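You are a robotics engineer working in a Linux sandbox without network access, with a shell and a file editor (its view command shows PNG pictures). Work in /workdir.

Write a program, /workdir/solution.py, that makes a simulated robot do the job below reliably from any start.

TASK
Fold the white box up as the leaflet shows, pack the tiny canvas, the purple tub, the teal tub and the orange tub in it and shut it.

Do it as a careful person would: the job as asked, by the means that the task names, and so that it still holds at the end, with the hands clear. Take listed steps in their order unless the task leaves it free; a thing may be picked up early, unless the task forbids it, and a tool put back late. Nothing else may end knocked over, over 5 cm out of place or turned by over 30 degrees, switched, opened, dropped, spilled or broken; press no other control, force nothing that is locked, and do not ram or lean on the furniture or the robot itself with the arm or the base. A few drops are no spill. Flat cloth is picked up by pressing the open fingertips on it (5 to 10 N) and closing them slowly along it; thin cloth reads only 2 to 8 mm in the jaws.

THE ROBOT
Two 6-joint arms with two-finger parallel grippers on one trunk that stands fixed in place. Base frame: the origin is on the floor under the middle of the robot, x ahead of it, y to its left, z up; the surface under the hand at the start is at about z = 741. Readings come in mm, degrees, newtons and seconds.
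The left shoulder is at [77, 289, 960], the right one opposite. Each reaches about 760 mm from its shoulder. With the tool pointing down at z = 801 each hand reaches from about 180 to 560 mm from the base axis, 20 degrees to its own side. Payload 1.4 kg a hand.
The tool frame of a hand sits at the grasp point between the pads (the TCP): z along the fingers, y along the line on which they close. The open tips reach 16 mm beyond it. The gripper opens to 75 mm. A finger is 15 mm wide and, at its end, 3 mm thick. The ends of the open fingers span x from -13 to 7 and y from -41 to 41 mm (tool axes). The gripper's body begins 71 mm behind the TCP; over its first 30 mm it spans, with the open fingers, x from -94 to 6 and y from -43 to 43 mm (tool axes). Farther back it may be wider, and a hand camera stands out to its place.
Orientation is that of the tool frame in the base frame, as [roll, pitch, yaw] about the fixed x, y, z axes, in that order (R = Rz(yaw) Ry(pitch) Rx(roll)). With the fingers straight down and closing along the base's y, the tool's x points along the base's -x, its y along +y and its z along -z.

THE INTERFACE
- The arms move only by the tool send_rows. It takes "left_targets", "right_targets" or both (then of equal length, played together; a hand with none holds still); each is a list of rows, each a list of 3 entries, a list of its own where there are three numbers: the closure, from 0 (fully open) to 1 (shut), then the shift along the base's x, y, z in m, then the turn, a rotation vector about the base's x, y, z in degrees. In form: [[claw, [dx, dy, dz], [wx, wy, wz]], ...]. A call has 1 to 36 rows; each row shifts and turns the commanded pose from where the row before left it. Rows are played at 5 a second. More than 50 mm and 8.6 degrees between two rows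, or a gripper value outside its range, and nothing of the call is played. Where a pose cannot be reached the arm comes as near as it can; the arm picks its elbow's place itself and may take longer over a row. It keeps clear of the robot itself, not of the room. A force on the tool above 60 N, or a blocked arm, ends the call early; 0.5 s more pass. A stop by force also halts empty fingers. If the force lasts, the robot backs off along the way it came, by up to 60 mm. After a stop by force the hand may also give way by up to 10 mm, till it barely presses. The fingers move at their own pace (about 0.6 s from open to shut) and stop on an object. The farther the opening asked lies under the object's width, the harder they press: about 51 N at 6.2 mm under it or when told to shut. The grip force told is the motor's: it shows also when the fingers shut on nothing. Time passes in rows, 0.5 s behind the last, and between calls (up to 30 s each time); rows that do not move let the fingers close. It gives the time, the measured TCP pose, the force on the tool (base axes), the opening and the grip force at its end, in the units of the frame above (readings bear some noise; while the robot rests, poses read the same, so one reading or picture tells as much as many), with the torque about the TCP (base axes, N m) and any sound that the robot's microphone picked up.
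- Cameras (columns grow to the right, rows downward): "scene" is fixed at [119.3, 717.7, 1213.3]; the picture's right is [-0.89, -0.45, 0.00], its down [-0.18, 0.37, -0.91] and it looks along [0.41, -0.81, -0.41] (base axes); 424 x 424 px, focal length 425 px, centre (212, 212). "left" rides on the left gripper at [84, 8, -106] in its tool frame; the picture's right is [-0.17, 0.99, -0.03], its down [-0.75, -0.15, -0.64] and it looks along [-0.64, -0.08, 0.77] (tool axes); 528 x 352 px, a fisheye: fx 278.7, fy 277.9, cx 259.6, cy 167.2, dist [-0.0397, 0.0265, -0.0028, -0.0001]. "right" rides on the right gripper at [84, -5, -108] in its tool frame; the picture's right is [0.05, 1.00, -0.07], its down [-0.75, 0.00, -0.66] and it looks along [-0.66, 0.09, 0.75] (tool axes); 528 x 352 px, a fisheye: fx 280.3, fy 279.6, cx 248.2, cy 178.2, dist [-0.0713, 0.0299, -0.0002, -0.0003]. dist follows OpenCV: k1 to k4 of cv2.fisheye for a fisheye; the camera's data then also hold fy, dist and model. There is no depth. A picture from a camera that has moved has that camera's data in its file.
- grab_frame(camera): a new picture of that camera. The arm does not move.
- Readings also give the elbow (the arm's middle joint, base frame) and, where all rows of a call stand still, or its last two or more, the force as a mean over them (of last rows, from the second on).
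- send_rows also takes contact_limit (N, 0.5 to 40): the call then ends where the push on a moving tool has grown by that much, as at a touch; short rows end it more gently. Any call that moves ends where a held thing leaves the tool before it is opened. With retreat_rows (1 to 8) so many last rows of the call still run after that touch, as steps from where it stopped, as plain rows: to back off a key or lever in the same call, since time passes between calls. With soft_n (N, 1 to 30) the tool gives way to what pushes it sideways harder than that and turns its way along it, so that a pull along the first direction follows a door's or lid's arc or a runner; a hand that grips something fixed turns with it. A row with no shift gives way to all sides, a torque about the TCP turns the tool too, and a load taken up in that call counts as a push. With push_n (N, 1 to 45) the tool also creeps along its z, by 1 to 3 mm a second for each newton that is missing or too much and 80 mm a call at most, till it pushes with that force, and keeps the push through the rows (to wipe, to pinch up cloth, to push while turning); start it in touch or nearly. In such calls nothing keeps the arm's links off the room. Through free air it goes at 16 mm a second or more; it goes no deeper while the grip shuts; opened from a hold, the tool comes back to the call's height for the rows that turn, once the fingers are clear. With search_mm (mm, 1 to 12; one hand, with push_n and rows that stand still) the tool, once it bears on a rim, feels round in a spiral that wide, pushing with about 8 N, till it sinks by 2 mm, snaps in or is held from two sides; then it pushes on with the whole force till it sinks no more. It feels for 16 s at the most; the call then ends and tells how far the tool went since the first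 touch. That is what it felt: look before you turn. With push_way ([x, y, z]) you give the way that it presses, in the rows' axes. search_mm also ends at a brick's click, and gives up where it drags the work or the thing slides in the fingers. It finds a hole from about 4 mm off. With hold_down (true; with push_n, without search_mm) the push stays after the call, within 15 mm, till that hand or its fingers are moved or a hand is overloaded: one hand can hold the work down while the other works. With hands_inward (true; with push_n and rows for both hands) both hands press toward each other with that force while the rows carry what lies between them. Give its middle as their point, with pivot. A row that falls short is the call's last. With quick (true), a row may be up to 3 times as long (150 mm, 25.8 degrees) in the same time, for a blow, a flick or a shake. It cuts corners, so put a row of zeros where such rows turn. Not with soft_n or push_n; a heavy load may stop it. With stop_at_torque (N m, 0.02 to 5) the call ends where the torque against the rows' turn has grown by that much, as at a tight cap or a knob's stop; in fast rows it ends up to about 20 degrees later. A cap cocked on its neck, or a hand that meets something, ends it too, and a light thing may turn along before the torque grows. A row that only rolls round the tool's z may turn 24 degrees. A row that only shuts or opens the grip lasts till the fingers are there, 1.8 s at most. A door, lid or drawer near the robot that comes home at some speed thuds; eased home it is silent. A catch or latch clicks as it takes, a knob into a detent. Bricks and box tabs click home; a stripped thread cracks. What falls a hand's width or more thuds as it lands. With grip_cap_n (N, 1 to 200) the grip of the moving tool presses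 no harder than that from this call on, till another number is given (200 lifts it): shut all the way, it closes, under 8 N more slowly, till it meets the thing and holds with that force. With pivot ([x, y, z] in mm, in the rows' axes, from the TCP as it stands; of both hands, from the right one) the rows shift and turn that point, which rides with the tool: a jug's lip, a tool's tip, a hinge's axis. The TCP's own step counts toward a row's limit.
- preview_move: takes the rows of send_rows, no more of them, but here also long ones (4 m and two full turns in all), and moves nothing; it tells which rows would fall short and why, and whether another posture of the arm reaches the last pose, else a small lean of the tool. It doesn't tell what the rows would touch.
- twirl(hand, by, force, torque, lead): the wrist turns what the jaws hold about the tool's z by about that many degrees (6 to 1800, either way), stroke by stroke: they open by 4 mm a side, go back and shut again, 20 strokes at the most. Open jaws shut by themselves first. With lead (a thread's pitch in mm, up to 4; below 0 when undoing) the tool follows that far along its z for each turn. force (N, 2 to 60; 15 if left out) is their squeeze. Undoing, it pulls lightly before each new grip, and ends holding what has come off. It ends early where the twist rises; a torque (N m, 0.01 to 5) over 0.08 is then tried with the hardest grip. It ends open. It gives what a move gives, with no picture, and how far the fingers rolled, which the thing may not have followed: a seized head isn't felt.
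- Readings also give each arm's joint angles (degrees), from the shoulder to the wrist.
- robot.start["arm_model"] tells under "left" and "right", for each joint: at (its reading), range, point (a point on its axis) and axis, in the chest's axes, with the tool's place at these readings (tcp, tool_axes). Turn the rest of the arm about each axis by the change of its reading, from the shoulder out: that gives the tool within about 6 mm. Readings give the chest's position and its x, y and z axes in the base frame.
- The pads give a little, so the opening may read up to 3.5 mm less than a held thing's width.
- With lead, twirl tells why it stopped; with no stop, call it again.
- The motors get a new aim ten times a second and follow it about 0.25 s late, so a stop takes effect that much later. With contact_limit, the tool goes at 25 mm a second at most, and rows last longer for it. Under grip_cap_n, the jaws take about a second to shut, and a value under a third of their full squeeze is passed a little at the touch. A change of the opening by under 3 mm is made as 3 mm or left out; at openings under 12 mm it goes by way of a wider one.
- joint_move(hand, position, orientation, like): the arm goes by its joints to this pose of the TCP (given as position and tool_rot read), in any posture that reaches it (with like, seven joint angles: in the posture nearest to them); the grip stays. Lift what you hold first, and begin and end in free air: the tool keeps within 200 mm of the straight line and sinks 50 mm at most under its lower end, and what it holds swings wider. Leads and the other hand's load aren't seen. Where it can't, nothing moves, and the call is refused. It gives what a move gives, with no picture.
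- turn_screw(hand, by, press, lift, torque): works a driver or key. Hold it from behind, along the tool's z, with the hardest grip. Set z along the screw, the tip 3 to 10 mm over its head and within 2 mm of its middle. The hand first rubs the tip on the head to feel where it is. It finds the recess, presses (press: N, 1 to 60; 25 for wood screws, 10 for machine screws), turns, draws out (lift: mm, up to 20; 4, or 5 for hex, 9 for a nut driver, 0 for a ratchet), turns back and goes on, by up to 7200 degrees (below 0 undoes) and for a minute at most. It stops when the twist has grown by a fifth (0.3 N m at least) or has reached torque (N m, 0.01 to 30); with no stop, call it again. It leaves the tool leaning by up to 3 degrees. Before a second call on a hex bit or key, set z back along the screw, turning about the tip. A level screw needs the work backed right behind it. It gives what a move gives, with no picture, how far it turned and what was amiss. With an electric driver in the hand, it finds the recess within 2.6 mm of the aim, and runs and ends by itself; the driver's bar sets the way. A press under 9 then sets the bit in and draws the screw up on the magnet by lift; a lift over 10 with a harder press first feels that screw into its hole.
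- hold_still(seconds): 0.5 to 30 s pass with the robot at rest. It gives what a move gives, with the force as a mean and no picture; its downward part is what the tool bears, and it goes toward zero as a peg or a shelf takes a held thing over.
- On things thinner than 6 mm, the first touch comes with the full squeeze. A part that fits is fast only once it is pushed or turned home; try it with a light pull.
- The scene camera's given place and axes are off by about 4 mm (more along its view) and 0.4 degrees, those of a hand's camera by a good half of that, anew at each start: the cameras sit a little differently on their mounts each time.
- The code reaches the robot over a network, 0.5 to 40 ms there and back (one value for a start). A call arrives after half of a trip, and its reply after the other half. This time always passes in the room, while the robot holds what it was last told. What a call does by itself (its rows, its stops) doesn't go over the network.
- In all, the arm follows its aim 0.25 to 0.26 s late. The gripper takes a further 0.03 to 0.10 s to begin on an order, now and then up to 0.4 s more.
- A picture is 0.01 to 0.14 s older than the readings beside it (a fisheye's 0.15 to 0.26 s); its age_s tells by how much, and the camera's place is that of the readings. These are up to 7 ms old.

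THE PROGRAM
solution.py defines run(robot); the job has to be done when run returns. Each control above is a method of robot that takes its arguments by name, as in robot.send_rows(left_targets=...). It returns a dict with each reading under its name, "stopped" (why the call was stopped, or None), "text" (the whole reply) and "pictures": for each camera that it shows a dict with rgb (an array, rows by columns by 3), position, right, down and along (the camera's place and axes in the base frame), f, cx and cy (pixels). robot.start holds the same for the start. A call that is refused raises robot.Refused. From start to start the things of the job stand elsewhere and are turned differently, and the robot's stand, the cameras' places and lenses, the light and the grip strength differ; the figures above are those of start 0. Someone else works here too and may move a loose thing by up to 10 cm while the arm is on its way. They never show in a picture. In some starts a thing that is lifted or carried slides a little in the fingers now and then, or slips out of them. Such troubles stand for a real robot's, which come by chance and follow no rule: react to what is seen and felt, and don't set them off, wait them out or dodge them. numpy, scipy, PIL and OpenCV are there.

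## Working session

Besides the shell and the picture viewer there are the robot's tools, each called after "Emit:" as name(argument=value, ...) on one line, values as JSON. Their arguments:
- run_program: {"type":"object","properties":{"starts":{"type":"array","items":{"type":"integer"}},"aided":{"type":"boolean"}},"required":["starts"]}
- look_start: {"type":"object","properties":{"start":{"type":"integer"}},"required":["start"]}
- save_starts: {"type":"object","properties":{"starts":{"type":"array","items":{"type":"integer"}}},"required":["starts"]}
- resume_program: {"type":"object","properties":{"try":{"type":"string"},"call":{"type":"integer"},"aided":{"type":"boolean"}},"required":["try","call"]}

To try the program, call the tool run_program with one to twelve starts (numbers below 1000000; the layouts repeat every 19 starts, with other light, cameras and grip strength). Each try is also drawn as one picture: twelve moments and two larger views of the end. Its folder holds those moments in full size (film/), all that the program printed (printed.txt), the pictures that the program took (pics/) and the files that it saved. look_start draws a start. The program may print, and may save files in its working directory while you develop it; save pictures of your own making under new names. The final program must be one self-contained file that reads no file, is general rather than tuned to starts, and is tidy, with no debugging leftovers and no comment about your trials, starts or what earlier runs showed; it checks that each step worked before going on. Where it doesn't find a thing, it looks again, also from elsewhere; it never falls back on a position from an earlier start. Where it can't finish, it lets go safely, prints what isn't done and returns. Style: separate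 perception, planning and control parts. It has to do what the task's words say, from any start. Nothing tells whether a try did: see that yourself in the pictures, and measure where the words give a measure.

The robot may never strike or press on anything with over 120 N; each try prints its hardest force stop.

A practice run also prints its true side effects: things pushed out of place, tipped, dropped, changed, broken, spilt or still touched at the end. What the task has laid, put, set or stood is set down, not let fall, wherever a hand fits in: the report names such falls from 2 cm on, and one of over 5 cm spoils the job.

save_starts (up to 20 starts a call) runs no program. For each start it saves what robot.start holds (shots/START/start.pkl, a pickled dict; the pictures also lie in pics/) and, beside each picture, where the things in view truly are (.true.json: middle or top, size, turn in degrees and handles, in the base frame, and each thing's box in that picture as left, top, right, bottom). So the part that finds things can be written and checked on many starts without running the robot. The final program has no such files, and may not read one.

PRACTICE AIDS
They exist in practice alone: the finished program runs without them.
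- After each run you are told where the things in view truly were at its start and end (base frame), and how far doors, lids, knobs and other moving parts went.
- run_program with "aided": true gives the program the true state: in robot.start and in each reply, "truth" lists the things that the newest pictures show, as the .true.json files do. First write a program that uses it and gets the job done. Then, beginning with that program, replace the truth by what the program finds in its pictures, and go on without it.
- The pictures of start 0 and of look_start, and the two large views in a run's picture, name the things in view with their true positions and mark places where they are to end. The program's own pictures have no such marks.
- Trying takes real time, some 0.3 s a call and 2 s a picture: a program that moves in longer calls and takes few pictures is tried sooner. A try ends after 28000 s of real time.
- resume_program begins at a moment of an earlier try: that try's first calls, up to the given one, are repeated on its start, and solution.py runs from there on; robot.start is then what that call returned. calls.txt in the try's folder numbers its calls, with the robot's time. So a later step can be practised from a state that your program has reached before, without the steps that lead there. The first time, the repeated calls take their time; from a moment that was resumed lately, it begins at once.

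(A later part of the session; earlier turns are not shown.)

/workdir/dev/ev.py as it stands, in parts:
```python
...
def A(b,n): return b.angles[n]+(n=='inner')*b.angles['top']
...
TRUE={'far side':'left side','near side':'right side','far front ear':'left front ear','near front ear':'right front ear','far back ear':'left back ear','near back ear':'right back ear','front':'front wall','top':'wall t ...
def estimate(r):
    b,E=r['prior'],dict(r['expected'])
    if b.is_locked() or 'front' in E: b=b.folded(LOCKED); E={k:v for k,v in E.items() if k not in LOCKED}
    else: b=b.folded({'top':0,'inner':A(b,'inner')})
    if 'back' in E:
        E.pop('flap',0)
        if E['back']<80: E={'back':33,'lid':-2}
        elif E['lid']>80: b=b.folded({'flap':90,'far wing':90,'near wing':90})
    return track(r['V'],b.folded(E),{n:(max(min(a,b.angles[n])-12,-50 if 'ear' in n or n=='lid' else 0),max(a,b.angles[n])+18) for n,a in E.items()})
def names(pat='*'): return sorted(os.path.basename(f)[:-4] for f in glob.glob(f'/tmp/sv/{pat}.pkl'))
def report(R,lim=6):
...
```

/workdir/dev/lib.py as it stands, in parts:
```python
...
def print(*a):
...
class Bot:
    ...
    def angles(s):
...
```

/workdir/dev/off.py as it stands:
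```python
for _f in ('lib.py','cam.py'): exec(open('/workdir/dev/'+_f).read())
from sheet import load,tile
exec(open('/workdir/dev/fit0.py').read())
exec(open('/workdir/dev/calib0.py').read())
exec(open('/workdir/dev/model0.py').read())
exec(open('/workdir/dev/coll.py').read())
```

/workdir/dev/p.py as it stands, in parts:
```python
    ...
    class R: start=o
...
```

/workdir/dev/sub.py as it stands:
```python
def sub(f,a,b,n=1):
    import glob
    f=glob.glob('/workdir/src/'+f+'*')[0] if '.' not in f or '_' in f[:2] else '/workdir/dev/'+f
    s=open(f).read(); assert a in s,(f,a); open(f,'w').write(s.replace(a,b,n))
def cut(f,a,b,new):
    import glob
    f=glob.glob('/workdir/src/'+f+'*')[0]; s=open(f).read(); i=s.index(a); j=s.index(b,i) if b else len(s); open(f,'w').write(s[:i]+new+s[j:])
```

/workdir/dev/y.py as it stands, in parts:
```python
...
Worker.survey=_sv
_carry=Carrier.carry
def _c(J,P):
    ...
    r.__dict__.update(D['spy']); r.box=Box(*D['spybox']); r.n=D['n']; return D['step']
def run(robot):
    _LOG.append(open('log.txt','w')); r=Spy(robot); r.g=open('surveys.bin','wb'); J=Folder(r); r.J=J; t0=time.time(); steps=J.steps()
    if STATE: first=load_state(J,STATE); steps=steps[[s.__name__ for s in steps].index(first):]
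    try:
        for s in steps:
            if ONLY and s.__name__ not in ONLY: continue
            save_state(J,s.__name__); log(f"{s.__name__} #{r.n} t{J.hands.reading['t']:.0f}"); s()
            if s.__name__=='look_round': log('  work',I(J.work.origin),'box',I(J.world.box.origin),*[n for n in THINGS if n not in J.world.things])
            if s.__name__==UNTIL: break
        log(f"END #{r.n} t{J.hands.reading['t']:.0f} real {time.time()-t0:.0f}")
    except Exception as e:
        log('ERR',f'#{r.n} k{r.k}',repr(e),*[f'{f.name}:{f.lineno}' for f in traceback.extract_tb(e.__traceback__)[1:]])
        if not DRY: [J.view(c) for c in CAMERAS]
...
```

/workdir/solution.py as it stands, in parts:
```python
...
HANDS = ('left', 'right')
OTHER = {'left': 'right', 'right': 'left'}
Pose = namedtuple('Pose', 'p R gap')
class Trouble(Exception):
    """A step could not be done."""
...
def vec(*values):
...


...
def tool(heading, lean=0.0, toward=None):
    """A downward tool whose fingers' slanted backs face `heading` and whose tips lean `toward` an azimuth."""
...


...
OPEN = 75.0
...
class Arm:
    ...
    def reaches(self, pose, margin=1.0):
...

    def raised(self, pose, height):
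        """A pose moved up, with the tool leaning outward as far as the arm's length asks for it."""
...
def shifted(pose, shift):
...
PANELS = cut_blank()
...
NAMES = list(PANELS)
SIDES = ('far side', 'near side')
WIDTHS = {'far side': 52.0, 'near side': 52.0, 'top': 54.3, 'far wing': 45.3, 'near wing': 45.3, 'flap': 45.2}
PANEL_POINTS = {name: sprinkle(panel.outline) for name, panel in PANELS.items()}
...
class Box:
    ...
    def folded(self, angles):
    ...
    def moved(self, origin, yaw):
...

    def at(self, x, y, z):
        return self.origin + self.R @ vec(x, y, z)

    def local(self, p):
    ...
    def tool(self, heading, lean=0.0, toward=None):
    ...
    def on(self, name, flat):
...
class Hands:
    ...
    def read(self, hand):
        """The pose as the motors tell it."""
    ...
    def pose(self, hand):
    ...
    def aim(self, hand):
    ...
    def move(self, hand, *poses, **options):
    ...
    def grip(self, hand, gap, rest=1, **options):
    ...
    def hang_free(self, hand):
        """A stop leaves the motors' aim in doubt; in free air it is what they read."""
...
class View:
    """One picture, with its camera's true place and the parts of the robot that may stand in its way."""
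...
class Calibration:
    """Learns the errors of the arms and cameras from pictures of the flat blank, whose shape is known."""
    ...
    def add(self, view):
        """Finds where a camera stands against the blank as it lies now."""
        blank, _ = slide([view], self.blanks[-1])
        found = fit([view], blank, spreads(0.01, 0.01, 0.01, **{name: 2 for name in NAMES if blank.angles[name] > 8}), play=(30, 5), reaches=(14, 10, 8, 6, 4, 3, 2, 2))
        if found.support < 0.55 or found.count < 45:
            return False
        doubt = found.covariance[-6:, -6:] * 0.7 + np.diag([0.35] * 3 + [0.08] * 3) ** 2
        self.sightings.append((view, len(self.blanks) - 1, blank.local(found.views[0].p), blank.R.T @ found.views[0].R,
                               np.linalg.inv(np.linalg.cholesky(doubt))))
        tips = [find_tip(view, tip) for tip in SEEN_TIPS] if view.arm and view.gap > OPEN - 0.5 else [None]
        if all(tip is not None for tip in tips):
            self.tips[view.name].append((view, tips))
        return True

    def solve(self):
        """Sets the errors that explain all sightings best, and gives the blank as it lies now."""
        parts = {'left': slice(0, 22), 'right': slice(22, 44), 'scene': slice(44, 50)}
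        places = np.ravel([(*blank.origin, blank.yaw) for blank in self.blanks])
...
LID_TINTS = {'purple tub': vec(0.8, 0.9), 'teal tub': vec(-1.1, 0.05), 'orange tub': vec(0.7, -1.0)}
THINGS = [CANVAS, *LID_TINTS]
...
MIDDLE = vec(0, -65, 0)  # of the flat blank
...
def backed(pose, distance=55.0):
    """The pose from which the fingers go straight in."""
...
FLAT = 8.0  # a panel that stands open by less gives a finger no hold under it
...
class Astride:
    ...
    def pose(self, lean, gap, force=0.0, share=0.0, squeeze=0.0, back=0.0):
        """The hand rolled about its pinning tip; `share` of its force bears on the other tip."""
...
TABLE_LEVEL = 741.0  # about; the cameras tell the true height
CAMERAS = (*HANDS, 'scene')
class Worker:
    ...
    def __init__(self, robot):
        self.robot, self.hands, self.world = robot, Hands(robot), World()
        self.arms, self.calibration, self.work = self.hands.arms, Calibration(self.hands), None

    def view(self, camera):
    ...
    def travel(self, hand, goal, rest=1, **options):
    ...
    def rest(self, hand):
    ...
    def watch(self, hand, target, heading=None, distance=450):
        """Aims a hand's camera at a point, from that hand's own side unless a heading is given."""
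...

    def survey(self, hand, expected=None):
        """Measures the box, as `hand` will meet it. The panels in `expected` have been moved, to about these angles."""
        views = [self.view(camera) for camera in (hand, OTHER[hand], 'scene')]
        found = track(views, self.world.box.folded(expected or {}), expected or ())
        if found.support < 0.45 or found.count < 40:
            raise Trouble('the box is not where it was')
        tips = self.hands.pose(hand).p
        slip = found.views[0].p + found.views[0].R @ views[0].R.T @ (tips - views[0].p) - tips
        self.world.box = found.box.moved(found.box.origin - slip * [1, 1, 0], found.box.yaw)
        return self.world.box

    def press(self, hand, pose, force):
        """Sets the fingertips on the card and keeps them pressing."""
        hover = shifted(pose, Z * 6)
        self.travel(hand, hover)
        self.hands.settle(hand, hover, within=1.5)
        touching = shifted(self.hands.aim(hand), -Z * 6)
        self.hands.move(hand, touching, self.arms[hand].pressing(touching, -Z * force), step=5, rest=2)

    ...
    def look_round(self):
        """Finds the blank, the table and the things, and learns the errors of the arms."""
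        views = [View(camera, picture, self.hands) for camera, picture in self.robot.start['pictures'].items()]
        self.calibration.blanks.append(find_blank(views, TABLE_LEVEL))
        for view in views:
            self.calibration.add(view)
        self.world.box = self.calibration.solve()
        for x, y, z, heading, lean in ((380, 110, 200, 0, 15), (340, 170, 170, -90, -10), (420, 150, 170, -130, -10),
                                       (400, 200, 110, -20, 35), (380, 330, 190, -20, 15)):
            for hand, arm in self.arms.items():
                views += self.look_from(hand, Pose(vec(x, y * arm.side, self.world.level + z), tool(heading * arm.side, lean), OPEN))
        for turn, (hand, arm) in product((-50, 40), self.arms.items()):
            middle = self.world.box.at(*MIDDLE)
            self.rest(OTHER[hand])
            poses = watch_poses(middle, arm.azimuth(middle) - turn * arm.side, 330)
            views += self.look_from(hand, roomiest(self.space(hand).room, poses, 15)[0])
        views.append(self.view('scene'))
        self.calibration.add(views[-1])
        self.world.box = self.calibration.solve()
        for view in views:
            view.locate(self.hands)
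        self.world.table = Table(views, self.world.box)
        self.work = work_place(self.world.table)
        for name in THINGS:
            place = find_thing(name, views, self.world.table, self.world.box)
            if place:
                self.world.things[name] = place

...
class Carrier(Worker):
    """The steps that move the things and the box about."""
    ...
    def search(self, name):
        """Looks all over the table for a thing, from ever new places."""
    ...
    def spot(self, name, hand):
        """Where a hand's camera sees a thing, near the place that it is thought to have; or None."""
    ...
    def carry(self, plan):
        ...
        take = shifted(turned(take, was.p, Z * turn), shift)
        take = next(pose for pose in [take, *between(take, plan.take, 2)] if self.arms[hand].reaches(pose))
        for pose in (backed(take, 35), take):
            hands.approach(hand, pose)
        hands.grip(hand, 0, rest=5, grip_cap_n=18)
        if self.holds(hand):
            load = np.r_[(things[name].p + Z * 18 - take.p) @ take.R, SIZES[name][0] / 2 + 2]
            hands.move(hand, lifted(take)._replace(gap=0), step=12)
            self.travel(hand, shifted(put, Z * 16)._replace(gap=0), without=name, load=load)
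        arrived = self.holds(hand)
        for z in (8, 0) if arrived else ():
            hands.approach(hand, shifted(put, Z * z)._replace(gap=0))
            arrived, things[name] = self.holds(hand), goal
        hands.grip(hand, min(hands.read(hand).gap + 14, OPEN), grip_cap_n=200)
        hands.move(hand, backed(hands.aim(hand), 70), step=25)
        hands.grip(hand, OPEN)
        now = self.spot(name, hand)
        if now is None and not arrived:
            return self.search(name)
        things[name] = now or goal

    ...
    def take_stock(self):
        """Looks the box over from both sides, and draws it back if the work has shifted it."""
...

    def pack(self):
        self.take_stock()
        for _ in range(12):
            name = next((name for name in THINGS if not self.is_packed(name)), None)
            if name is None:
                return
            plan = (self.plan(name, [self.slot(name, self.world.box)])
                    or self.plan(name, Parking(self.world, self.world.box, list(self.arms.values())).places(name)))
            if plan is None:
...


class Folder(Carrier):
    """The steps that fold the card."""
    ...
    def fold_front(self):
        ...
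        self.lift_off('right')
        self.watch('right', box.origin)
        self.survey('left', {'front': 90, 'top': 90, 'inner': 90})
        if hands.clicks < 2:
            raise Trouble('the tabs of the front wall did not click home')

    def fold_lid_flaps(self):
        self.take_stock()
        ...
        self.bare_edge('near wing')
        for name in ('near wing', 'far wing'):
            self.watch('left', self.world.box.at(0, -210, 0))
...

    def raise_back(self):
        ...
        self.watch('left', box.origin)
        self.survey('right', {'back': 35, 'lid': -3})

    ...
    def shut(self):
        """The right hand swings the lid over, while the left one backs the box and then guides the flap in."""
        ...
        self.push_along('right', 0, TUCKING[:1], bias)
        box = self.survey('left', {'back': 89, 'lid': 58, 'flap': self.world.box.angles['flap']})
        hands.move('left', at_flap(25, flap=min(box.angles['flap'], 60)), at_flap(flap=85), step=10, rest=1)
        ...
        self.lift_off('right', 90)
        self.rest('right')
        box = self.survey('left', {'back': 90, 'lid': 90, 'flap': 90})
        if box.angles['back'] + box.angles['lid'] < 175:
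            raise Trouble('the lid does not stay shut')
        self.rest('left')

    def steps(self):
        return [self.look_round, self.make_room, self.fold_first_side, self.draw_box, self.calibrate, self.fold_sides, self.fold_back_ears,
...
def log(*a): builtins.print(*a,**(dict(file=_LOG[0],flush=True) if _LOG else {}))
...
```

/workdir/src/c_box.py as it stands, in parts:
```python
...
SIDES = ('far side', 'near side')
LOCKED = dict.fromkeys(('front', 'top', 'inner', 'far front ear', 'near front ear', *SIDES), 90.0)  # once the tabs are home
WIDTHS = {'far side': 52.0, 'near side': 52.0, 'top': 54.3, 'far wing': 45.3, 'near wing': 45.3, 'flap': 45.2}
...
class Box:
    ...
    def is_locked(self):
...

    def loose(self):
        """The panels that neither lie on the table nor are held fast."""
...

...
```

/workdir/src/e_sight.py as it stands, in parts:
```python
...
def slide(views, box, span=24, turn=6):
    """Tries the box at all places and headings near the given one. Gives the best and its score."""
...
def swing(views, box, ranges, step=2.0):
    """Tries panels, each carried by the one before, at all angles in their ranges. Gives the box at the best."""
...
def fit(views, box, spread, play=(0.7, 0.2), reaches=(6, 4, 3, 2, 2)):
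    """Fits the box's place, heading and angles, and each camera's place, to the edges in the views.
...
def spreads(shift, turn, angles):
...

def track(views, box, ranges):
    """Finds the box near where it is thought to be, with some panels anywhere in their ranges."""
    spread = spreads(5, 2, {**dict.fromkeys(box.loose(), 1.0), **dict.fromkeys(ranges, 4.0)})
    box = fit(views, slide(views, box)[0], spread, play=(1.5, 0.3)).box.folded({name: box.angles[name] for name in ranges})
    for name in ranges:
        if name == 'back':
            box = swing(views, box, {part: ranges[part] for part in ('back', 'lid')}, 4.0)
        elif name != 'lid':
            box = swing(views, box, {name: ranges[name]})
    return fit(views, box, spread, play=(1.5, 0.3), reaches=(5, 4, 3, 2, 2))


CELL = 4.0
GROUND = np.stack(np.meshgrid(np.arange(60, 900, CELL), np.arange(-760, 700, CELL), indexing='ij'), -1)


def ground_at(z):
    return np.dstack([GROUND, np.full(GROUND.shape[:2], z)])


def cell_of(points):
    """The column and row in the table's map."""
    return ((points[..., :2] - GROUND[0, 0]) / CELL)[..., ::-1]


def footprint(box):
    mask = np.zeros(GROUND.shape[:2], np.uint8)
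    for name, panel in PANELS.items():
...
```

```bash
cd /workdir && cat src/f_things.py; sed -n '1,/^RAISING/p' src/i_folds.py
```

```text
# ==================================================================== perception: table and things

CANVAS = 'tiny canvas'
LID_TINTS = {'purple tub': vec(0.8, 0.9), 'teal tub': vec(-1.1, 0.05), 'orange tub': vec(0.7, -1.0)}
THINGS = [CANVAS, *LID_TINTS]
SIZES = {CANVAS: vec(71, 50, 17), **dict.fromkeys(LID_TINTS, vec(43, 43, 30))}
Place = namedtuple('Place', 'p yaw')  # the middle of a thing's foot, and the azimuth of its length


def foot_outline(name, place):
    """Points round a thing's foot, for the largest of its kind."""
    ring = np.c_[cos(np.arange(0, 360, 15)), sin(np.arange(0, 360, 15)), np.zeros(24)]
    if name == CANVAS:
        ring /= abs(ring).max(1, keepdims=True)
    return place.p + ring * SIZES[name] * 0.54 @ rot_z(place.yaw).T


class Table:
    """The table's colour and extent, and what stands on it for good, from views of it with the flat blank."""

    def __init__(self, views, blank):
        self.level, under = blank.origin[2], footprint(blank)
        maps = [(view.name, *from_above(view, self.level)) for view in views]
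        self.card, self.wood = ({camera: np.median(np.vstack([colours[seen & part] for name, colours, seen in maps if name == camera]), 0)
                                 for camera in {view.name for view in views}}
                                for part in (distance_to(~under) > 8, abs(distance_to(under) - 24) < 16))
        count = sum(seen for _, _, seen in maps)
        share = sum(seen & self.is_wood(name, colours) for name, colours, seen in maps) / (count + 0.1)
        labels, _ = ndimage.label(ndimage.binary_opening((share > 0.72) & (distance_to(under) > 6), np.ones((5, 5))))
        self.edges = ConvexHull(GROUND[np.isin(labels, labels[(distance_to(under) < 16) & (labels > 0)])]).equations
        covered = (share < 0.3) & (count > 1) & (self.inside(GROUND - [150, 0]) > 30) & (distance_to(under) > 20)
        self.taken = ndimage.binary_dilation(ndimage.binary_opening(covered, np.ones((22, 30))), iterations=8, mask=covered)
        self.bare = (distance_to((share > 0.6) | under) < 40) & (self.inside(GROUND) > 0)
        foot = ground_at(self.level)[self.taken & ~ndimage.binary_erosion(self.taken, border_value=1)][::3]
        self.walls = np.vstack([foot + vec(0.3, 0, 1) * height for height in range(0, 280, 25)])  # the leaflet leans back

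    def is_wood(self, camera, colours):
        wood, card = self.wood[camera], self.card[camera]
        light = colours.sum(-1) / wood.sum()
        return (norm(tint(colours) - tint(wood)) < 0.45 * norm(tint(wood) - tint(card)) + 0.02) & (light > 0.35) & (light < 1.8)

    def inside(self, points):
        """How far points lie from the table's edge."""
        return -(points[..., :2] @ self.edges[:, :2].T + self.edges[:, 2]).max(-1)

    def likeness(self, name, camera, colours, cell):
        """From 0 to 1, how much colours look like the top of a thing rather than like wood or card."""
        tints, wood = tint(colours) - tint(self.card[camera]), tint(self.wood[camera]) - tint(self.card[camera])
        light = colours.max(-1) / (cv2.blur(colours.max(-1), (int(100 / cell),) * 2) + 10)
        lit = np.clip((light - (0.6 if name in (CANVAS, 'orange tub') else 0.2)) * 5, 0, 1)
        if name == CANVAS:
            return np.clip(1.3 - norm(tints) / norm(wood), 0, 1) * lit
        lid = LID_TINTS[name]
        part = np.minimum(*((tints - other) @ (lid - other) / norm(lid - other) ** 2 for other in (wood, 0 * wood)))
        return np.clip(part * 2.5 - 0.5, 0, 1) * lit


def find_thing(name, views, table, box):
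    """Looks all over the table for a thing. Gives its place, or None."""
    rough, _ = match_thing(name, views, table, box)
    place, score = match_thing(name, views, table, box, rough.p, 12)
    return place if score > 0.5 else None


def match_thing(name, views, table, box, near=None, span=35):
    """The place that looks most like a thing's top, near a point or anywhere, and how much it does (about 0 to 1)."""
    cell = 3.0 if near is None else 1.0
    low, high = (vec(150, -640), vec(850, 520)) if near is None else (near[:2] - span - 45, near[:2] + span + 45)
    plane = np.stack(np.meshgrid(*(np.arange(a, b, cell) for a, b in zip(low, high)), table.level + SIZES[name][2], indexing='ij'), -1)[:, :, 0]
    plane[..., 2] -= 5 * (name != CANVAS)  # a tub's wall shows some of its colour too
    likeness, slopes, weights = 0, 0, 1e-6
    for view in views:
        colours, coarse = sample(view.smooth, view.project(plane)), plane[1::3, 1::3]
        seen = view.sees(coarse)
        seen[seen] = ~box.hides(coarse[seen], view.p)
        sharpness = (view.p[2] - table.level) / 300 * (300 / norm(plane - view.p)) ** 2
        weight = ndimage.minimum_filter(cv2.resize(seen.astype(np.uint8), plane.shape[1::-1]), 3) * sharpness
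        slope = np.dstack(np.gradient(cv2.GaussianBlur(np.log(colours[..., 2] + 30), (0, 0), 1), cell))
        slopes = slopes + weight[..., None] * slope / (norm(slope)[..., None] + 0.015)
        likeness, weights = likeness + weight * table.likeness(name, view.name, colours, cell), weights + weight
    likeness, slopes = likeness / (weights + 0.03), slopes / (weights[..., None] + 0.03)
    if name == CANVAS:
        score, index, yaw = best_rectangle(likeness, slopes, SIZES[name][:2] / cell, 2.5 * cell)
    else:
        match = cv2.GaussianBlur(likeness, (0, 0), 11 / cell) - cv2.GaussianBlur(likeness, (0, 0), 30 / cell)
        score, index, yaw = match.max() / 0.6, np.unravel_index(match.argmax(), match.shape), 0.0
    return Place(vec(*plane[index][:2], table.level), yaw), score


def best_rectangle(likeness, slopes, size, step):
    """The score, cell and azimuth of the rectangle that is brighter than its surroundings along all four edges."""
    best, reach = (-1.0,), int(size[0] * 0.7)
    filled, slopes = cv2.blur(likeness, (int(size[1] * 0.7),) * 2), slopes.astype(np.float32)
    offsets = np.dstack(np.mgrid[-reach:reach + 1, -reach:reach + 1])
    for yaw, scale in product(np.arange(0, 180, step), (0.92, 0.97, 1.02, 1.07)):
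        edges = []
        for k in range(4):
            out, along = rot_z(yaw + 90 * k)[:2, :2].T
            line = np.clip(1.2 - abs(offsets @ out - size[k % 2] * scale / 2), 0, 1) * (abs(offsets @ along) < size[1 - k % 2] * 0.42)
            edges.append(cv2.filter2D(slopes @ np.float32(-out), -1, line / line.sum(), borderType=cv2.BORDER_CONSTANT))
        match = filled * (0.5 * np.mean(edges, 0) + np.min(edges, 0))
        best = max(best, (match.max(), np.unravel_index(match.argmax(), match.shape), yaw))
    return best


class World:
    """What is known of the table and the things on it."""

    def __init__(self):
        self.box, self.table, self.things = None, None, {}

    @property
    def level(self):
        return self.box.origin[2]

    def obstacles(self, without=None):
        points = self.box.points([name for name in NAMES if not carries(without, name)])
        things = [foot_outline(name, place) + Z * SIZES[name][2] for name, place in self.things.items() if name != without]
        return np.vstack([points[points[:, 2] > self.level + 8][::2], *things, *([self.table.walls] if self.table else [])])


# ================================================================================ planning: folding

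PIN_FORCE = 20.0
EDGE_FORCE = 12.0  # of the jaws on a panel's cut edge: less than the pin's friction
# A panel that one hand folds alone, that hand, which way it faces along the crease, where on the crease,
# and how far it slants along the crease, for reach.
Stance = namedtuple('Stance', 'name hand facing along slant')
ALONG = {'far side': (0, 45, -45), 'near side': (0, 45, -45), 'top': (-35,), 'far wing': (16,), 'near wing': (-16,), 'flap': (0,)}


class Astride:
    """One fingertip pins the card down, `inset` behind a crease, while the other finger takes the panel up and over."""

    def __init__(self, space, box, stance, inset):
        self.space, self.inset, self.stance, self.width = space, inset, stance, WIDTHS[stance.name]
        crease, axis = box.hinge(stance.name)
        self.outward = unit(np.cross(Z, axis))
        self.pin = vec(*(crease + axis * stance.along - self.outward * (inset + FINGER_END))[:2], box.origin[2] + CARD)

    def pose(self, lean, gap, force=0.0, share=0.0, squeeze=0.0, back=0.0):
        """The hand rolled about its pinning tip; `share` of its force bears on the other tip."""
        azimuth, across = atan2(self.outward[1], self.outward[0]), self.outward * cos(lean) + Z * sin(lean)
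        R = tool(azimuth + self.stance.facing, lean, azimuth) @ rot_y(-self.stance.slant)
        corner = R @ vec(min(self.stance.slant, 6.5), 0, TIP_REACH)
        pose = Pose(self.pin + across * (FINGER_END + gap / 2 - back) - corner, R, gap - squeeze)
        return self.space.arm.pressing(pose, -Z * force, self.pin + across * gap * share) if force else pose

    def landing(self, flat, force=0.0, tilt=0.0):
        """Both fingertips down, well to either side of a panel that lies flat: as they close, the hand levels itself."""
        return self.pose(tilt, self.width + self.inset + 16, force, 0.5, back=5) if flat else self.pose(0, OPEN, force)

    def catching(self, tilt):
        return self.pose(tilt, self.width + self.inset, PIN_FORCE, 0.5, squeeze=8)

    def leaving(self, gap):
        return [self.pose(3, gap, PIN_FORCE), self.pose(3, gap, 1), shifted(self.pose(3, gap), Z * 11)]

    def polar(self, angle, radius):
        """The distance and elevation, from the pin, of a point on the panel's outer face."""
        out = self.inset + FINGER_END + radius * cos(angle) + CARD / 2 * sin(angle)
        up = radius * sin(angle) - CARD / 2 * (1 + cos(angle))
        return np.hypot(out, up), atan2(up, out)

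    def pry(self, top):
        """The ways up and back down for a panel that lies flat, held by its cut edge alone."""
        gap = self.width + self.inset
        return ([self.pose(lean, gap - self.inset * (1 - cos(lean)), PIN_FORCE, squeeze=8) for lean in np.linspace(0, top, 7)],
                [self.pose(top, gap + 8, PIN_FORCE), self.pose(top * 0.6, gap + 10, PIN_FORCE), *self.leaving(gap + 10)])

    def most_lean(self, gaps=(30, OPEN)):
        return next((lean for lean in range(56, 28, -4) if all(
            self.space.freedom(self.pose(lean, gap, force)) > 20 for gap in gaps for force in (0, PIN_FORCE))), 28)

    def stroke(self, start, goal):
        """The ways over and back for a panel that stands open, and the angle that it gets to."""
        most_lean = self.most_lean()
        height = self.polar(start, self.width)[0] * sin(self.polar(start, self.width)[1])
        over, reached, lean, gap = [], start, 0.0, 70.0
        for angle in np.arange(start, min(goal, 150), 6.0):
            distance, elevation = self.polar(angle, self.width)
            depth = min(height - np.clip((angle - max(start, 50)) / 3.5, 0, np.clip(height - 10, 0, 9)), distance)
            roll = elevation - np.degrees(np.arcsin(depth / distance))
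            if (roll > most_lean and angle < most_lean + 50) or angle > 90 + min(roll, most_lean):
                break  # the edge would stick on the pad, or has left it
            reached, lean = angle, min(roll, most_lean)
            gap = distance * cos(elevation - lean) - FINGER_END
            over.append(self.pose(lean, gap, PIN_FORCE, squeeze=np.clip((60 + lean - angle) / 4, 0, 5)))
        if 84 + lean < reached < goal:  # the panel lies along the finger, whose tip now pushes it on
            radius = (self.inset + FINGER_END) * sin(max(lean, 8))
            for angle in np.linspace(reached, goal, 5)[1:]:
                distance, lean = self.polar(angle, radius)
                reached, gap = angle, distance - FINGER_END
                over.append(self.pose(lean, gap, PIN_FORCE + 3, (angle - 90) / 230))
        back = np.linspace((max(lean, 30), min(gap + 4, OPEN)), (20, OPEN), 6)
        return over, [self.pose(*step, PIN_FORCE) for step in back] + self.leaving(OPEN), reached


def stances(names, hands):
    return [Stance(name, hand, 90 * (PANELS[name].outward[0] or 1) * (1 if hand == 'right' else -1), along, slant)
            for name, hand, slant in product(names, hands, (0, 12, 24)) for along in ALONG[name]]


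def ease(space, world, stance):
    """How well a stance suits: it leaves room, lets the hand roll far and is plain."""
    prying, stroking = (Astride(space, world.box, stance, inset) for inset in (0, 19))
    poses = [shifted(prying.landing(True, 0, -4), Z * 10), prying.pose(40, 60), prying.pose(40, 60, PIN_FORCE), *prying.leaving(62),
             shifted(stroking.landing(False), Z * 70)]
    room = min(world.table.inside(prying.pin) - 10, *map(space.fit, poses))
    if world.box.angles[stance.name] < FLAT:
        room = min(room, 5 - snag(ledge(world.table, world.box, stance.name, stance.along)) * 3)
    return 0.5 * min(room, 40) + 5 * min(room, 10) + 1.5 * min(stroking.most_lean(), 48) - 0.25 * stance.slant - 0.05 * abs(stance.along)


def springs_back_to(angle):
    return 0.58 * (angle - 12)


def side_pose(box, name, angle):
    """Shut fingertips on the outer face of a side wall."""
    side = PANELS[name].outward[0]
    point = box.at(side * (86 + 42 * cos(angle) + 4 * sin(angle)), 25, CARD / 2 + 42 * sin(angle) - cos(angle))
    return tips_at(point, box.tool(-90, 8, 0), 0)


def side_angle(box, pose):
    """How far a side wall is folded under shut fingertips."""
    x, _, z = box.local(tip_of(pose))
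    return atan2(z - CARD, abs(x) + FINGER_END - 86)


def ear_pose(arm, box, name, gap, angles, least=0.0):
    """The fingers on either side of an ear's upper edge, turned as if it stood at `least` degrees or more."""
    side, end = np.sign(PANELS[name].pivot[:2])
    box = box.folded(angles)
    R = box.tool(side * end * (max(box.angles[name], least) - 90))
    return arm.raised(Pose(box.on(name, (side * 136.8, end * 110, CARD / 2)), R, gap), 0)


def wing_pose(box, back, lid):
    """The fingers shut on the near wing, close to the lid's crease."""
    at = box.folded({'back': back, 'lid': lid}).on('near wing', (-105, -180, CARD / 2))
    return Pose(at, box.R @ rot_x(-back - lid) @ tool(90, 30), 0)


def beyond_wall(end, wall, panel, radius):
    """The y and z of a fingertip on the panel that follows the front wall (`end` 1) or the back wall (-1)."""
    slope, top = wall + panel, 4.6 * (end > 0)
    return vec(end * (79.7 + 52 * cos(wall) + top * cos(wall + 12) + radius * cos(slope) + 2 * sin(slope)),
               CARD / 2 + 52 * sin(wall) + top * sin(wall + 12) + radius * sin(slope) - cos(slope))


# The angles of the back wall and the lid while a wing leads them, and the force on the crease between them.
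RAISING = [(25, -12, 1.5), (50, -25, 3), (72, -38, 4.5), (92, -52, 6), (70, -30, 2.5), (45, -5, 0), (24, 16, -1.5), (33, 0, 0)]
```

```bash
cd /workdir/dev && cat ../src/h_layout.py | sed -n '1,75p'; grep -n "def raised" -A12 ../src/b_arm.py; sed -n 1,25p ../src/a_geom.py; cat dr; wc -l dry.py 2>/dev/null
```

```text
# ==================================================================== planning: places and carrying

MIDDLE = vec(0, -65, 0)  # of the flat blank
# Round the box at its work place: the room that the hands need, and where the things go inside it.
WORK_ZONE = ConvexHull([(-200, -410), (80, -410), (170, -275), (170, 100), (90, 300), (-200, 300)]).equations
SLOTS = dict(zip(THINGS, [(26, -29), (32, 32), (-32, 32), (-44, -28)]))
OPEN_TRAY = {**dict.fromkeys(NAMES[1:], 90.0), 'back': 35.0, 'lid': -3.0, 'flap': 60.0}
# Ways to hold a thing, by growing reach: the tool's lean, and how far the fingertips go past the thing's middle.
HOLDS = [(0, 0), (12, 2), (24, 4), (36, 6), (45, 6), (50, 4), (53, -2)]
Carry = namedtuple('Carry', 'cost name hand take put goal')
Drawing = namedtuple('Drawing', 'hand wall take draw leave box')


def ledge(table, box, name, along=0.0):
    """How much table there is beyond the cut edge of a panel that lies flat."""
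    crease, axis = box.hinge(name)
    return table.inside(crease + axis * along + np.cross(Z, axis) * WIDTHS[name])


def snag(width):
    """Above 0 for a ledge on which a finger would catch the table's edge instead of the card's."""
    return 10 - abs(width - 6)


def work_place(table):
    """Where the box is best folded: in easy reach of both hands, on the table and clear of the leaflet."""
    def cost(box):
        widths = [ledge(table, box, name) for name in ('near side', 'near wing')]
        leaflet = distance_to(table.taken)[footprint(box)].min() if table.taken.any() else 100
        return 0.4 * abs(box.origin[0] - 380) + max(0, 75 - leaflet) + sum(max(0, snag(width) + 8, -2 * (width + 26)) for width in widths)

    return min((Box((x, 65, table.level), 0) for x in range(370, 396, 5)), key=cost)


def part_way(box, goal, part):
    yaw = box.yaw + wrap(goal.yaw - box.yaw) * part
    return box.moved(box.at(*MIDDLE) * (1 - part) + goal.at(*MIDDLE) * part - rot_z(yaw) @ MIDDLE, yaw)


def at_wall(box, wall, y, R, gap=0.0, roll=0.0):
    """The fingers round a side wall's upper edge, rolled outward for a low wall, the outer one close to the card."""
    side, M = PANELS[wall].outward[0], rot(-roll * box.hinge(wall)[1])
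    pose = Pose(box.on(wall, (side * 136, y, CARD / 2)) - M @ box.R[:, 0] * side * max(gap / 2 - 12, 0), M @ R, gap)
    return shifted(pose, -pose.R[:, 2] * max(tips_at(box.at(0, 0, 4), pose.R, gap).p[2] - pose.p[2], 0))


def drawings(box, goal):
    """Ways to take a side wall by its upper edge and draw the box toward a goal."""
    walls = [name for name in SIDES if box.angles[name] > 12]
    for part, (rolled, out), lean, y, wall, hand, heading in product(
            (1, 0.6, 0.3), ((48, 32), (33, 32), (48, 16), (33, 16), (33, 0)), (0, 20), (-20, -50, 30), walls, HANDS, (-90, 90)):
        def holding(box, angle, *shape):
            return at_wall(box.folded({wall: angle}), wall, y, box.tool(heading, lean), *shape)

        angle, boxes = box.angles[wall], [part_way(box, goal, part * share) for share in np.linspace(0, 1, 5)]
        roll, drawn = np.clip(rolled - angle, 0, 30), boxes[-1].folded({wall: max(angle, 48)})
        take = [holding(box, angle, gap, roll) for gap in (56, 24, 0)]
        out = np.clip(85 - drawn.angles[wall], 0, out)
        kick = 0.65 * max(80 - drawn.angles[wall] - out, 0) * drawn.R @ PANELS[wall].outward  # of a wall that springs back when let go
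        draw = [holding(box, 89) for box in boxes[:-1]] + [shifted(holding(drawn, 89 - out, 0, out), kick)]
        yield Drawing(hand, wall, take, [shifted(pose, Z * 2) for pose in draw], holding(drawn, drawn.angles[wall], 56, out), drawn)


def grips(arm, name, place, hold):
    """Poses that hold a thing at a place, the likeliest first. The canvas turns a little to suit the fingers."""
    lean, past = hold
    if name == CANVAS:
        ahead = arm.azimuth(place.p) + wrap(place.yaw - arm.azimuth(place.p), 180)
        headings, height, gap = [ahead + turn for turn in (0, 180, 8, -8, 16, -16)], 5, OPEN
    else:
        headings, height, gap = [arm.azimuth(place.p) + turn for turn in sorted(range(-105, 106, 15), key=abs)], 8, 64
    poses = [tips_at(place.p + vec(cos(heading) * past, sin(heading) * past, height), tool(heading, lean), gap) for heading in headings]
    return [pose for pose in poses if arm.reaches(pose)]
69:    def raised(self, pose, height):
70-        """A pose moved up, with the tool leaning outward as far as the arm's length asks for it."""
71-        pose, azimuth = shifted(pose, Z * height), self.azimuth(pose.p)
72-        leaning = (turned(pose, tip_of(pose), vec(sin(azimuth), -cos(azimuth), 0) * lean) for lean in range(0, 25, 4))
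73-        return next((pose for pose in leaning if self.reaches(pose, 2.7)), pose)
74-
75-    def azimuth(self, p):
76-        return atan2(p[1] - self.base[1], p[0] - self.base[0])
77-
78-    def loaded_joints(self, p, R, aim=None):
79-        """The joint angles for a pose, and the torques (N m) on two wrist joints: of weight, and of a missed aim."""
80-        q = self.joints(p, R)
81-        _, _, at, axes = self.chain(q)
"""Folds the white mailer box as its leaflet shows, packs three tubs and a canvas into it and shuts it.

The parts, in order: models (arm, box), control, perception, planning, the job's steps.
Lengths are in mm, angles in degrees, forces in N.
"""
import re
from collections import namedtuple
from copy import copy
from itertools import product

import cv2
import numpy as np
from scipy import ndimage
from scipy.optimize import least_squares
from scipy.spatial import ConvexHull
from scipy.spatial.transform import Rotation

HANDS = ('left', 'right')
OTHER = {'left': 'right', 'right': 'left'}
Pose = namedtuple('Pose', 'p R gap')


class Trouble(Exception):
    """A step could not be done."""

#!/bin/bash
export OMP_NUM_THREADS=1; ./mk y.py; python3 dry3.py "[0,1,2,4,5,7]" > /tmp/a.txt 2>&1 & python3 dry3.py "[9,10,13,15,16,17]" > /tmp/b.txt 2>&1; wait; cat /tmp/a.txt /tmp/b.txt | sed 's/ off 0,0,-\?[0-9] e0,0//g' | sed -E 's/\| (purp|teal|tiny|oran|\*|@)[^|]*//g' | cut -c1-330
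26 dry.py
```

```bash
cd /workdir/dev && python3 - <<'E'
from sub import *
sub('c_box','''WIDTHS = {''','''TRAVEL = {name: (-50 * ('ear' in name or name == 'lid'), {'back': 92, 'front': 92, 'inner': 160}.get(name, 112)) for name in NAMES[1:]}
WIDTHS = {''')
cut('c_box','    def loose(self):','    def at(self','''    def free(self):
        """The panels that are not held fast; the narrow top counts as a part of the hem."""
        return [name for name in NAMES[1:] if name != 'top' and not (self.is_locked() and name in LOCKED)]

    def loose(self):
        """The free panels that don't lie on the table."""
        return [name for name in self.free() if max(self.angles[name], self.angles[PANELS[name].parent]) > FLAT / 2]

''')
cut('e_sight','def track(views','CELL = 4.0','''def track(views, box, ranges):
    """Finds the box near where it is thought to be, with some panels anywhere in their ranges; or gives None."""
    spread = spreads(5, 2, {**dict.fromkeys(box.loose(), 1.0), **dict.fromkeys(ranges, 4.0)})
    box = fit(views, slide(views, box)[0], spread, play=(1.5, 0.3)).box.folded({name: box.angles[name] for name in ranges})
    for name in ranges:
        if name == 'back':
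            box = swing(views, box, {part: ranges[part] for part in ('back', 'lid')}, 4.0)
        elif name != 'lid':
            box = swing(views, box, {name: ranges[name]})
    found = fit(views, box, spread, play=(1.5, 0.3), reaches=(5, 4, 3, 2, 2))
    return found if found.support > 0.4 and found.count > 60 else None


def follow_box(views, box, expected):
    """Finds the box after some panels have been moved toward the expected angles, whether they followed or not."""
    ends = {name: sorted((angle, box.angles[name])) + vec(-12, 18) for name, angle in expected.items()}
    return track(views, box.folded(expected), {name: np.clip(ends[name], *TRAVEL[name]) for name in expected})


def search_box(views, box):
    """Finds a box that may have slid and turned, and whose panels may all have moved."""
    shifts = product(range(-90, 91, 45), range(-90, 91, 45), (-11, 0, 11))
    box, _ = max((slide(views, box.moved(box.origin + vec(x, y, 0), box.yaw + yaw)) for x, y, yaw in shifts), key=lambda pair: pair[1])
    return track(views, box, {name: TRAVEL[name] for name in box.free()})


''')
cut('j_job','    def survey(self','    def press(self','''    def survey(self, hand, expected=None, anew=False):
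        """Measures the box, as `hand` will meet it. The panels in `expected` have been moved, to about these angles."""
        views, expected = [self.view(camera) for camera in (hand, OTHER[hand], 'scene')], expected or {}
        before, self.world.box = self.world.box, self.world.box.folded(expected)
        found = (not anew and follow_box(views, before, expected)) or search_box(views, self.world.box)
        if not found:
            raise Trouble('the box is not where it was')
        tips = self.hands.pose(hand).p
        slip = found.views[0].p + found.views[0].R @ views[0].R.T @ (tips - views[0].p) - tips
        self.world.box = found.box.moved(found.box.origin - slip * [1, 1, 0], found.box.yaw)
        return self.world.box

''')
sub('j_job','''        self.watch('right', box.origin)
        self.survey('left', {'front': 90, 'top': 90, 'inner': 90})
        if hands.clicks < 2:
            raise Trouble('the tabs of the front wall did not click home')
''','''        if hands.clicks < 2:
            raise Trouble('the tabs of the front wall did not click home')
        self.world.box = box.folded(LOCKED)
''')
sub('j_job',"{'back': 89, 'lid': 58, 'flap': self.world.box.angles['flap']}","{'back': 89, 'lid': 58}")
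sub('j_job','''        self.rest('right')
        box = self.survey('left', {'back': 90, 'lid': 90, 'flap': 90})
''','''        self.world.box = box.folded(dict.fromkeys(('flap', *WINGS), 90))
        for hand in HANDS:
            self.watch(hand, box.origin, distance=380)
        box = self.survey('left', {'back': 90, 'lid': 90})
''')
sub('c_box',"LOCKED =","WINGS = ('near wing', 'far wing')\nLOCKED =")
sub('j_job',"for name in ('near wing', 'far wing'):","for name in WINGS:")
sub('j_job',"self.survey('right', {'back': 35, 'lid': -3})","self.survey('right', {'back': 33, 'lid': -2})")
s=open('ev.py').read(); i=s.index('def estimate'); j=s.index('def names')
s=s[:i]+'''import inspect
exec(open('/workdir/src/e_sight.py').read().split('def track(')[1].split('\\n\\n\\n')[0].replace('0.4 and found.count > 60','0').join(['def track(','']))
def prior(r):
    b,E=r['prior'],dict(r['expected'])
    if b.is_locked() or 'front' in E or r['t'].is_locked(): b=b.folded(LOCKED); E={k:v for k,v in E.items() if k not in LOCKED}
    else: b=b.folded({'top':0,'inner':A(b,'inner')})
    if 'back' in E:
        E.pop('flap',0)
        if E['back']<80: E={'back':33,'lid':-2}
        elif E['lid']>80: b=b.folded({'flap':90,'far wing':90,'near wing':90})
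    return b,E
def estimate(r): return follow_box(r['V'],*prior(r))
'''+s[j:]; open('ev.py','w').write(s)
E
cat > /tmp/x.py <<'E'
def estimate(r):
    b,E=prior(r); g=np.random.default_rng(r['k']); b=b.folded(E); return search_box(r['V'],b.moved(b.origin+g.uniform(-70,70,3)*[1,1,0],b.yaw+g.uniform(-10,10)))
E
./mk y.py <(echo "TRUTH=False"); cp ../solution.py /tmp/sol.py; (timeout 550 python3 ev.py '66_4_*' /tmp/x.py)
```

```text
43 dt 16.23 pose rms [1.  0.8 0.1] bad []
support [54.7 55.9 57.8 61.  69.2] count [278.7 293.6 314.2 323.5 375.7]
front 1 med 0.5 mad 0.5 bad0 | other0
inner 2 med -1.0 mad 1.7 bad0 | other0
back 3 med -0.1 mad 0.4 bad0 | other0
lid 3 med 0.3 mad 0.4 bad0 | other0
flap 4 med 1.3 mad 10.3 bad2 66_4_179:66+32 66_4_176:54-19 | other0
fs 5 med 0.4 mad 0.4 bad0 | other0
ffe 2 med 0.5 mad 0.5 bad0 | other0
fbe 2 med -0.5 mad 0.5 bad0 | other2 66_4_176:91-31 66_4_039:0-22
fw 3 med 0.6 mad 0.8 bad0 | other0
ns 5 med -0.3 mad 0.3 bad0 | other0
nfe 2 med 0.2 mad 0.3 bad0 | other0
nbe 2 med 0.0 mad 0.1 bad0 | other0
nw 3 med -0.3 mad 0.3 bad0 | other0
```

```bash
cd /workdir/dev && python3 - <<'E'
from sub import *
sub('a_geom',"from copy import copy","from contextlib import suppress\nfrom copy import copy")
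sub('j_job','''        views = [View(camera, picture, self.hands) for camera, picture in self.robot.start['pictures'].items()]
        self.calibration.blanks''','''        views, self.calibration = [self.view(camera) for camera in CAMERAS], Calibration(self.hands)
        self.calibration.blanks''')
sub('j_job',"self.hands.arms, Calibration(self.hands), None","self.hands.arms, None, None")
sub('j_job','''        self.calibration.add(views[-1])
        self.world.box = self.calibration.solve()
''','''        self.calibration.add(views[-1])
        if not self.calibration.rests_on(views[-5:]):
            raise Trouble('the blank is not seen clearly')
        self.world.box = self.calibration.solve()
''')
sub('e_sight','''            return False
        doubt''','''            return
        doubt''')
sub('e_sight','''            self.tips[view.name].append((view, tips))
        return True
''','''            self.tips[view.name].append((view, tips))

    def rests_on(self, views):
        """Whether the blank was found in most of these views."""
        return sum(sighting[0] in views for sighting in self.sightings) > len(views) / 2
''')
sub('j_job','''            self.travel(hand, shifted(put, Z * 16)._replace(gap=0), without=name, load=load)
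''','''            try:
                self.travel(hand, shifted(put, Z * 16)._replace(gap=0), without=name, load=load)
            except Trouble:
                put, goal = take, things[name]
                self.travel(hand, shifted(put, Z * 16)._replace(gap=0), without=name, load=load)
''')
sub('j_job','''    def pack(self):
        self.take_stock()
        for _ in range(12):
''','''    def check_contents(self):
        """Looks into the box from above, and finds anew any tub that isn't there."""
        box = self.world.box
        self.rest('right')
        self.travel('left', Pose(box.at(0, 60, 150), box.tool(-90, -10), OPEN), rest=2)
        places = {name: self.spot(name, 'left') for name in LID_TINTS}
        for name, place in places.items():
            if place is None:
                self.search(name)

    def pack(self):
        self.take_stock()
        for _ in range(12):
            if all(map(self.is_packed, THINGS)):
                self.check_contents()
''')
sub('j_job','''        box = self.world.box
        _, y, z = box.local(box.on('lid', (0, -284, 0)))
''','''        box = self.world.box
        _, y, z = box.local(box.folded({'back': min(box.angles['back'], 35), 'lid': min(box.angles['lid'], 0)}).on('lid', (0, -284, 0)))
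''')
cut('j_job',"        self.rest('left')\n\n    def steps",None,'''

class Job(Folder):
    """The steps in their order, each tried again after a mishap."""

    TRIES = 4

    def steps(self):
        return [self.look_round, self.make_room, self.fold_first_side, self.draw_box, self.calibrate, self.fold_sides, self.fold_back_ears,
                self.fold_front_ears, self.fold_front, self.fold_lid_flaps, self.raise_back, self.pack, self.shut]

    def let_go(self):
        """Ends all pressing and holding, and backs the hands off the work."""
        hands = self.hands
        for hand, arm in self.arms.items():
            pose = hands.pose(hand)._replace(gap=hands.aim(hand).gap)
            with suppress(Trouble):
                hands.move(hand, pose, step=8)
            with suppress(Trouble):
                hands.grip(hand, min(hands.read(hand).gap + 25, OPEN), grip_cap_n=200)
                if pose.p[2] < TABLE_LEVEL + 130:
                    out = backed(hands.aim(hand), 60)
                    hands.move(hand, out if arm.reaches(out) else arm.raised(hands.aim(hand), 60), step=12)
                hands.hang_free(hand)

    def recover(self, attempt):
        """Lets go and looks the box over, from other places at each attempt."""
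        self.let_go()
        if self.work:
            for hand, arm in self.arms.items():
                self.watch(hand, self.world.box.at(*MIDDLE), (20 * attempt - 110) * arm.side)
            self.survey('left', anew=True)

    def attempt(self, step):
        """Whether a step could be done."""
        for attempt in range(self.TRIES):
            try:
                if attempt:
                    self.recover(attempt)
                step()
                return True
            except Trouble as trouble:
                print(f'{title(step)}: {trouble}')
        return False


def title(step):
    return step.__name__.replace('_', ' ')


def run(robot):
    job = Job(robot)
    steps = job.steps()
    while steps and job.attempt(steps[0]):
        del steps[0]
    if steps:
        job.let_go()
        print('Not done:', ', '.join(map(title, steps)))
    else:
        print('The box is folded, packed and shut.')
''')
sub('y.py',"J=Folder(r)","J=Job(r)")
sub('y.py',"""; s()
""","""
            if not J.attempt(s): log('GAVE UP'); J.let_go(); break
""")
sub('y.py',"def run(robot):","""def print(*a,**k):
    if k: return builtins.print(*a,**k)
    e=sys.exc_info()[1]; log('  !!',*a,*[f'{f.name}:{f.lineno}' for f in traceback.extract_tb(e.__traceback__)[2:] if f.name[0]!='_'] if e else [])
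def run(robot):""")
sub('y.py',"_carry=Carrier.carry","""_sb=search_box
def search_box(*a): log('  SEARCHBOX'); return _sb(*a)
_se=Carrier.search
def _se2(J,n): log('  SEARCH',n); _se(J,n)
Carrier.search=_se2
_carry=Carrier.carry""")
E
cat dry3.py | head -50; ./mk y.py <(echo "TRUTH=False"); python3 -m pyflakes ../solution.py 2>&1 | head
```

```text
import sys,os,pickle,json,glob,numpy as np
g={}; exec(compile(open('/workdir/solution.py').read(),'/workdir/solution.py','exec'),g); globals().update({k:v for k,v in g.items() if not k.startswith('__')})
class Fake:
    class Refused(Exception): pass
    def __init__(s,o):
        s.start=o; s.o=dict(o); s.n=0; s.H=Hands(s); s.S=dict(s.H.sent)
    def send_rows(s,left_targets=None,right_targets=None,**k):
        s.n+=1; T=dict(left=left_targets,right=right_targets); w=bd=99
        for i in range(len(left_targets or right_targets)):
            for h in HANDS:
                if T[h]: c,d,r=T[h][i]; s.S[h]=Pose(s.S[h].p+vec(*d)*1000,rot(r)@s.S[h].R,75*(1-c))
            C=[s.H.arms[h].capsules(s.S[h]) for h in HANDS]; w=min(w,capsule_gap(*C)); bd=min(bd,*map(body_gap,C))
        if w<3 or bd<3: print('call',s.n,'arm gap %.0f'%w,'body %.0f'%bd,s.S['left'].p,s.S['right'].p,[f.name for f in traceback.extract_stack()][3:-5])
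        for h in HANDS: s.o[h+'_position']=list(s.S[h].p); s.o[h+'_tool_rot']=list(Rotation.from_matrix(s.S[h].R).as_euler('xyz',degrees=True)); s.o[h+'_finger_gap']=max(s.S[h].gap,1)
        s.o['text']='t:'; s.o['stopped']=None; return dict(s.o)
    def grab_frame(s,camera): s.n+=1; return dict(pictures=s.start['pictures'])
    def hold_still(s,seconds): s.n+=1; return dict(s.o)
_d=f'/tmp/dry/{os.getpid()}'; os.makedirs(_d,exist_ok=True); os.chdir(_d)
for a in eval(sys.argv[1]):
    o=pickle.load(open(f'/workdir/shots/{a}/start.pkl','rb')); o['truth']=sum([json.load(open(f'/workdir/shots/{a}/pics/000_{c}.true.json'))['things'] for c in ('left','right','scene')],[])
    T={t['name']:t for t in o['truth']}; tb=Box(vec(*T['white box']['centre'])-Z*.8,wrap(T['white box']['yaw']+180))
    g['find_blank']=lambda *a:tb; Calibration.add=lambda s,v:True; Calibration.solve=lambda s:s.blanks[-1]
    if os.path.exists('/workdir/dev/stub.py'): exec(open('/workdir/dev/stub.py').read())
    _LOG.clear(); f=Fake(o); run(f); t=open('log.txt').read(); print(a,'calls',f.n,*[l.strip() for l in t.split('\n') if l.startswith(('ERR','END','  '))],sep=' | ')
python3.13: No module named pyflakes
```

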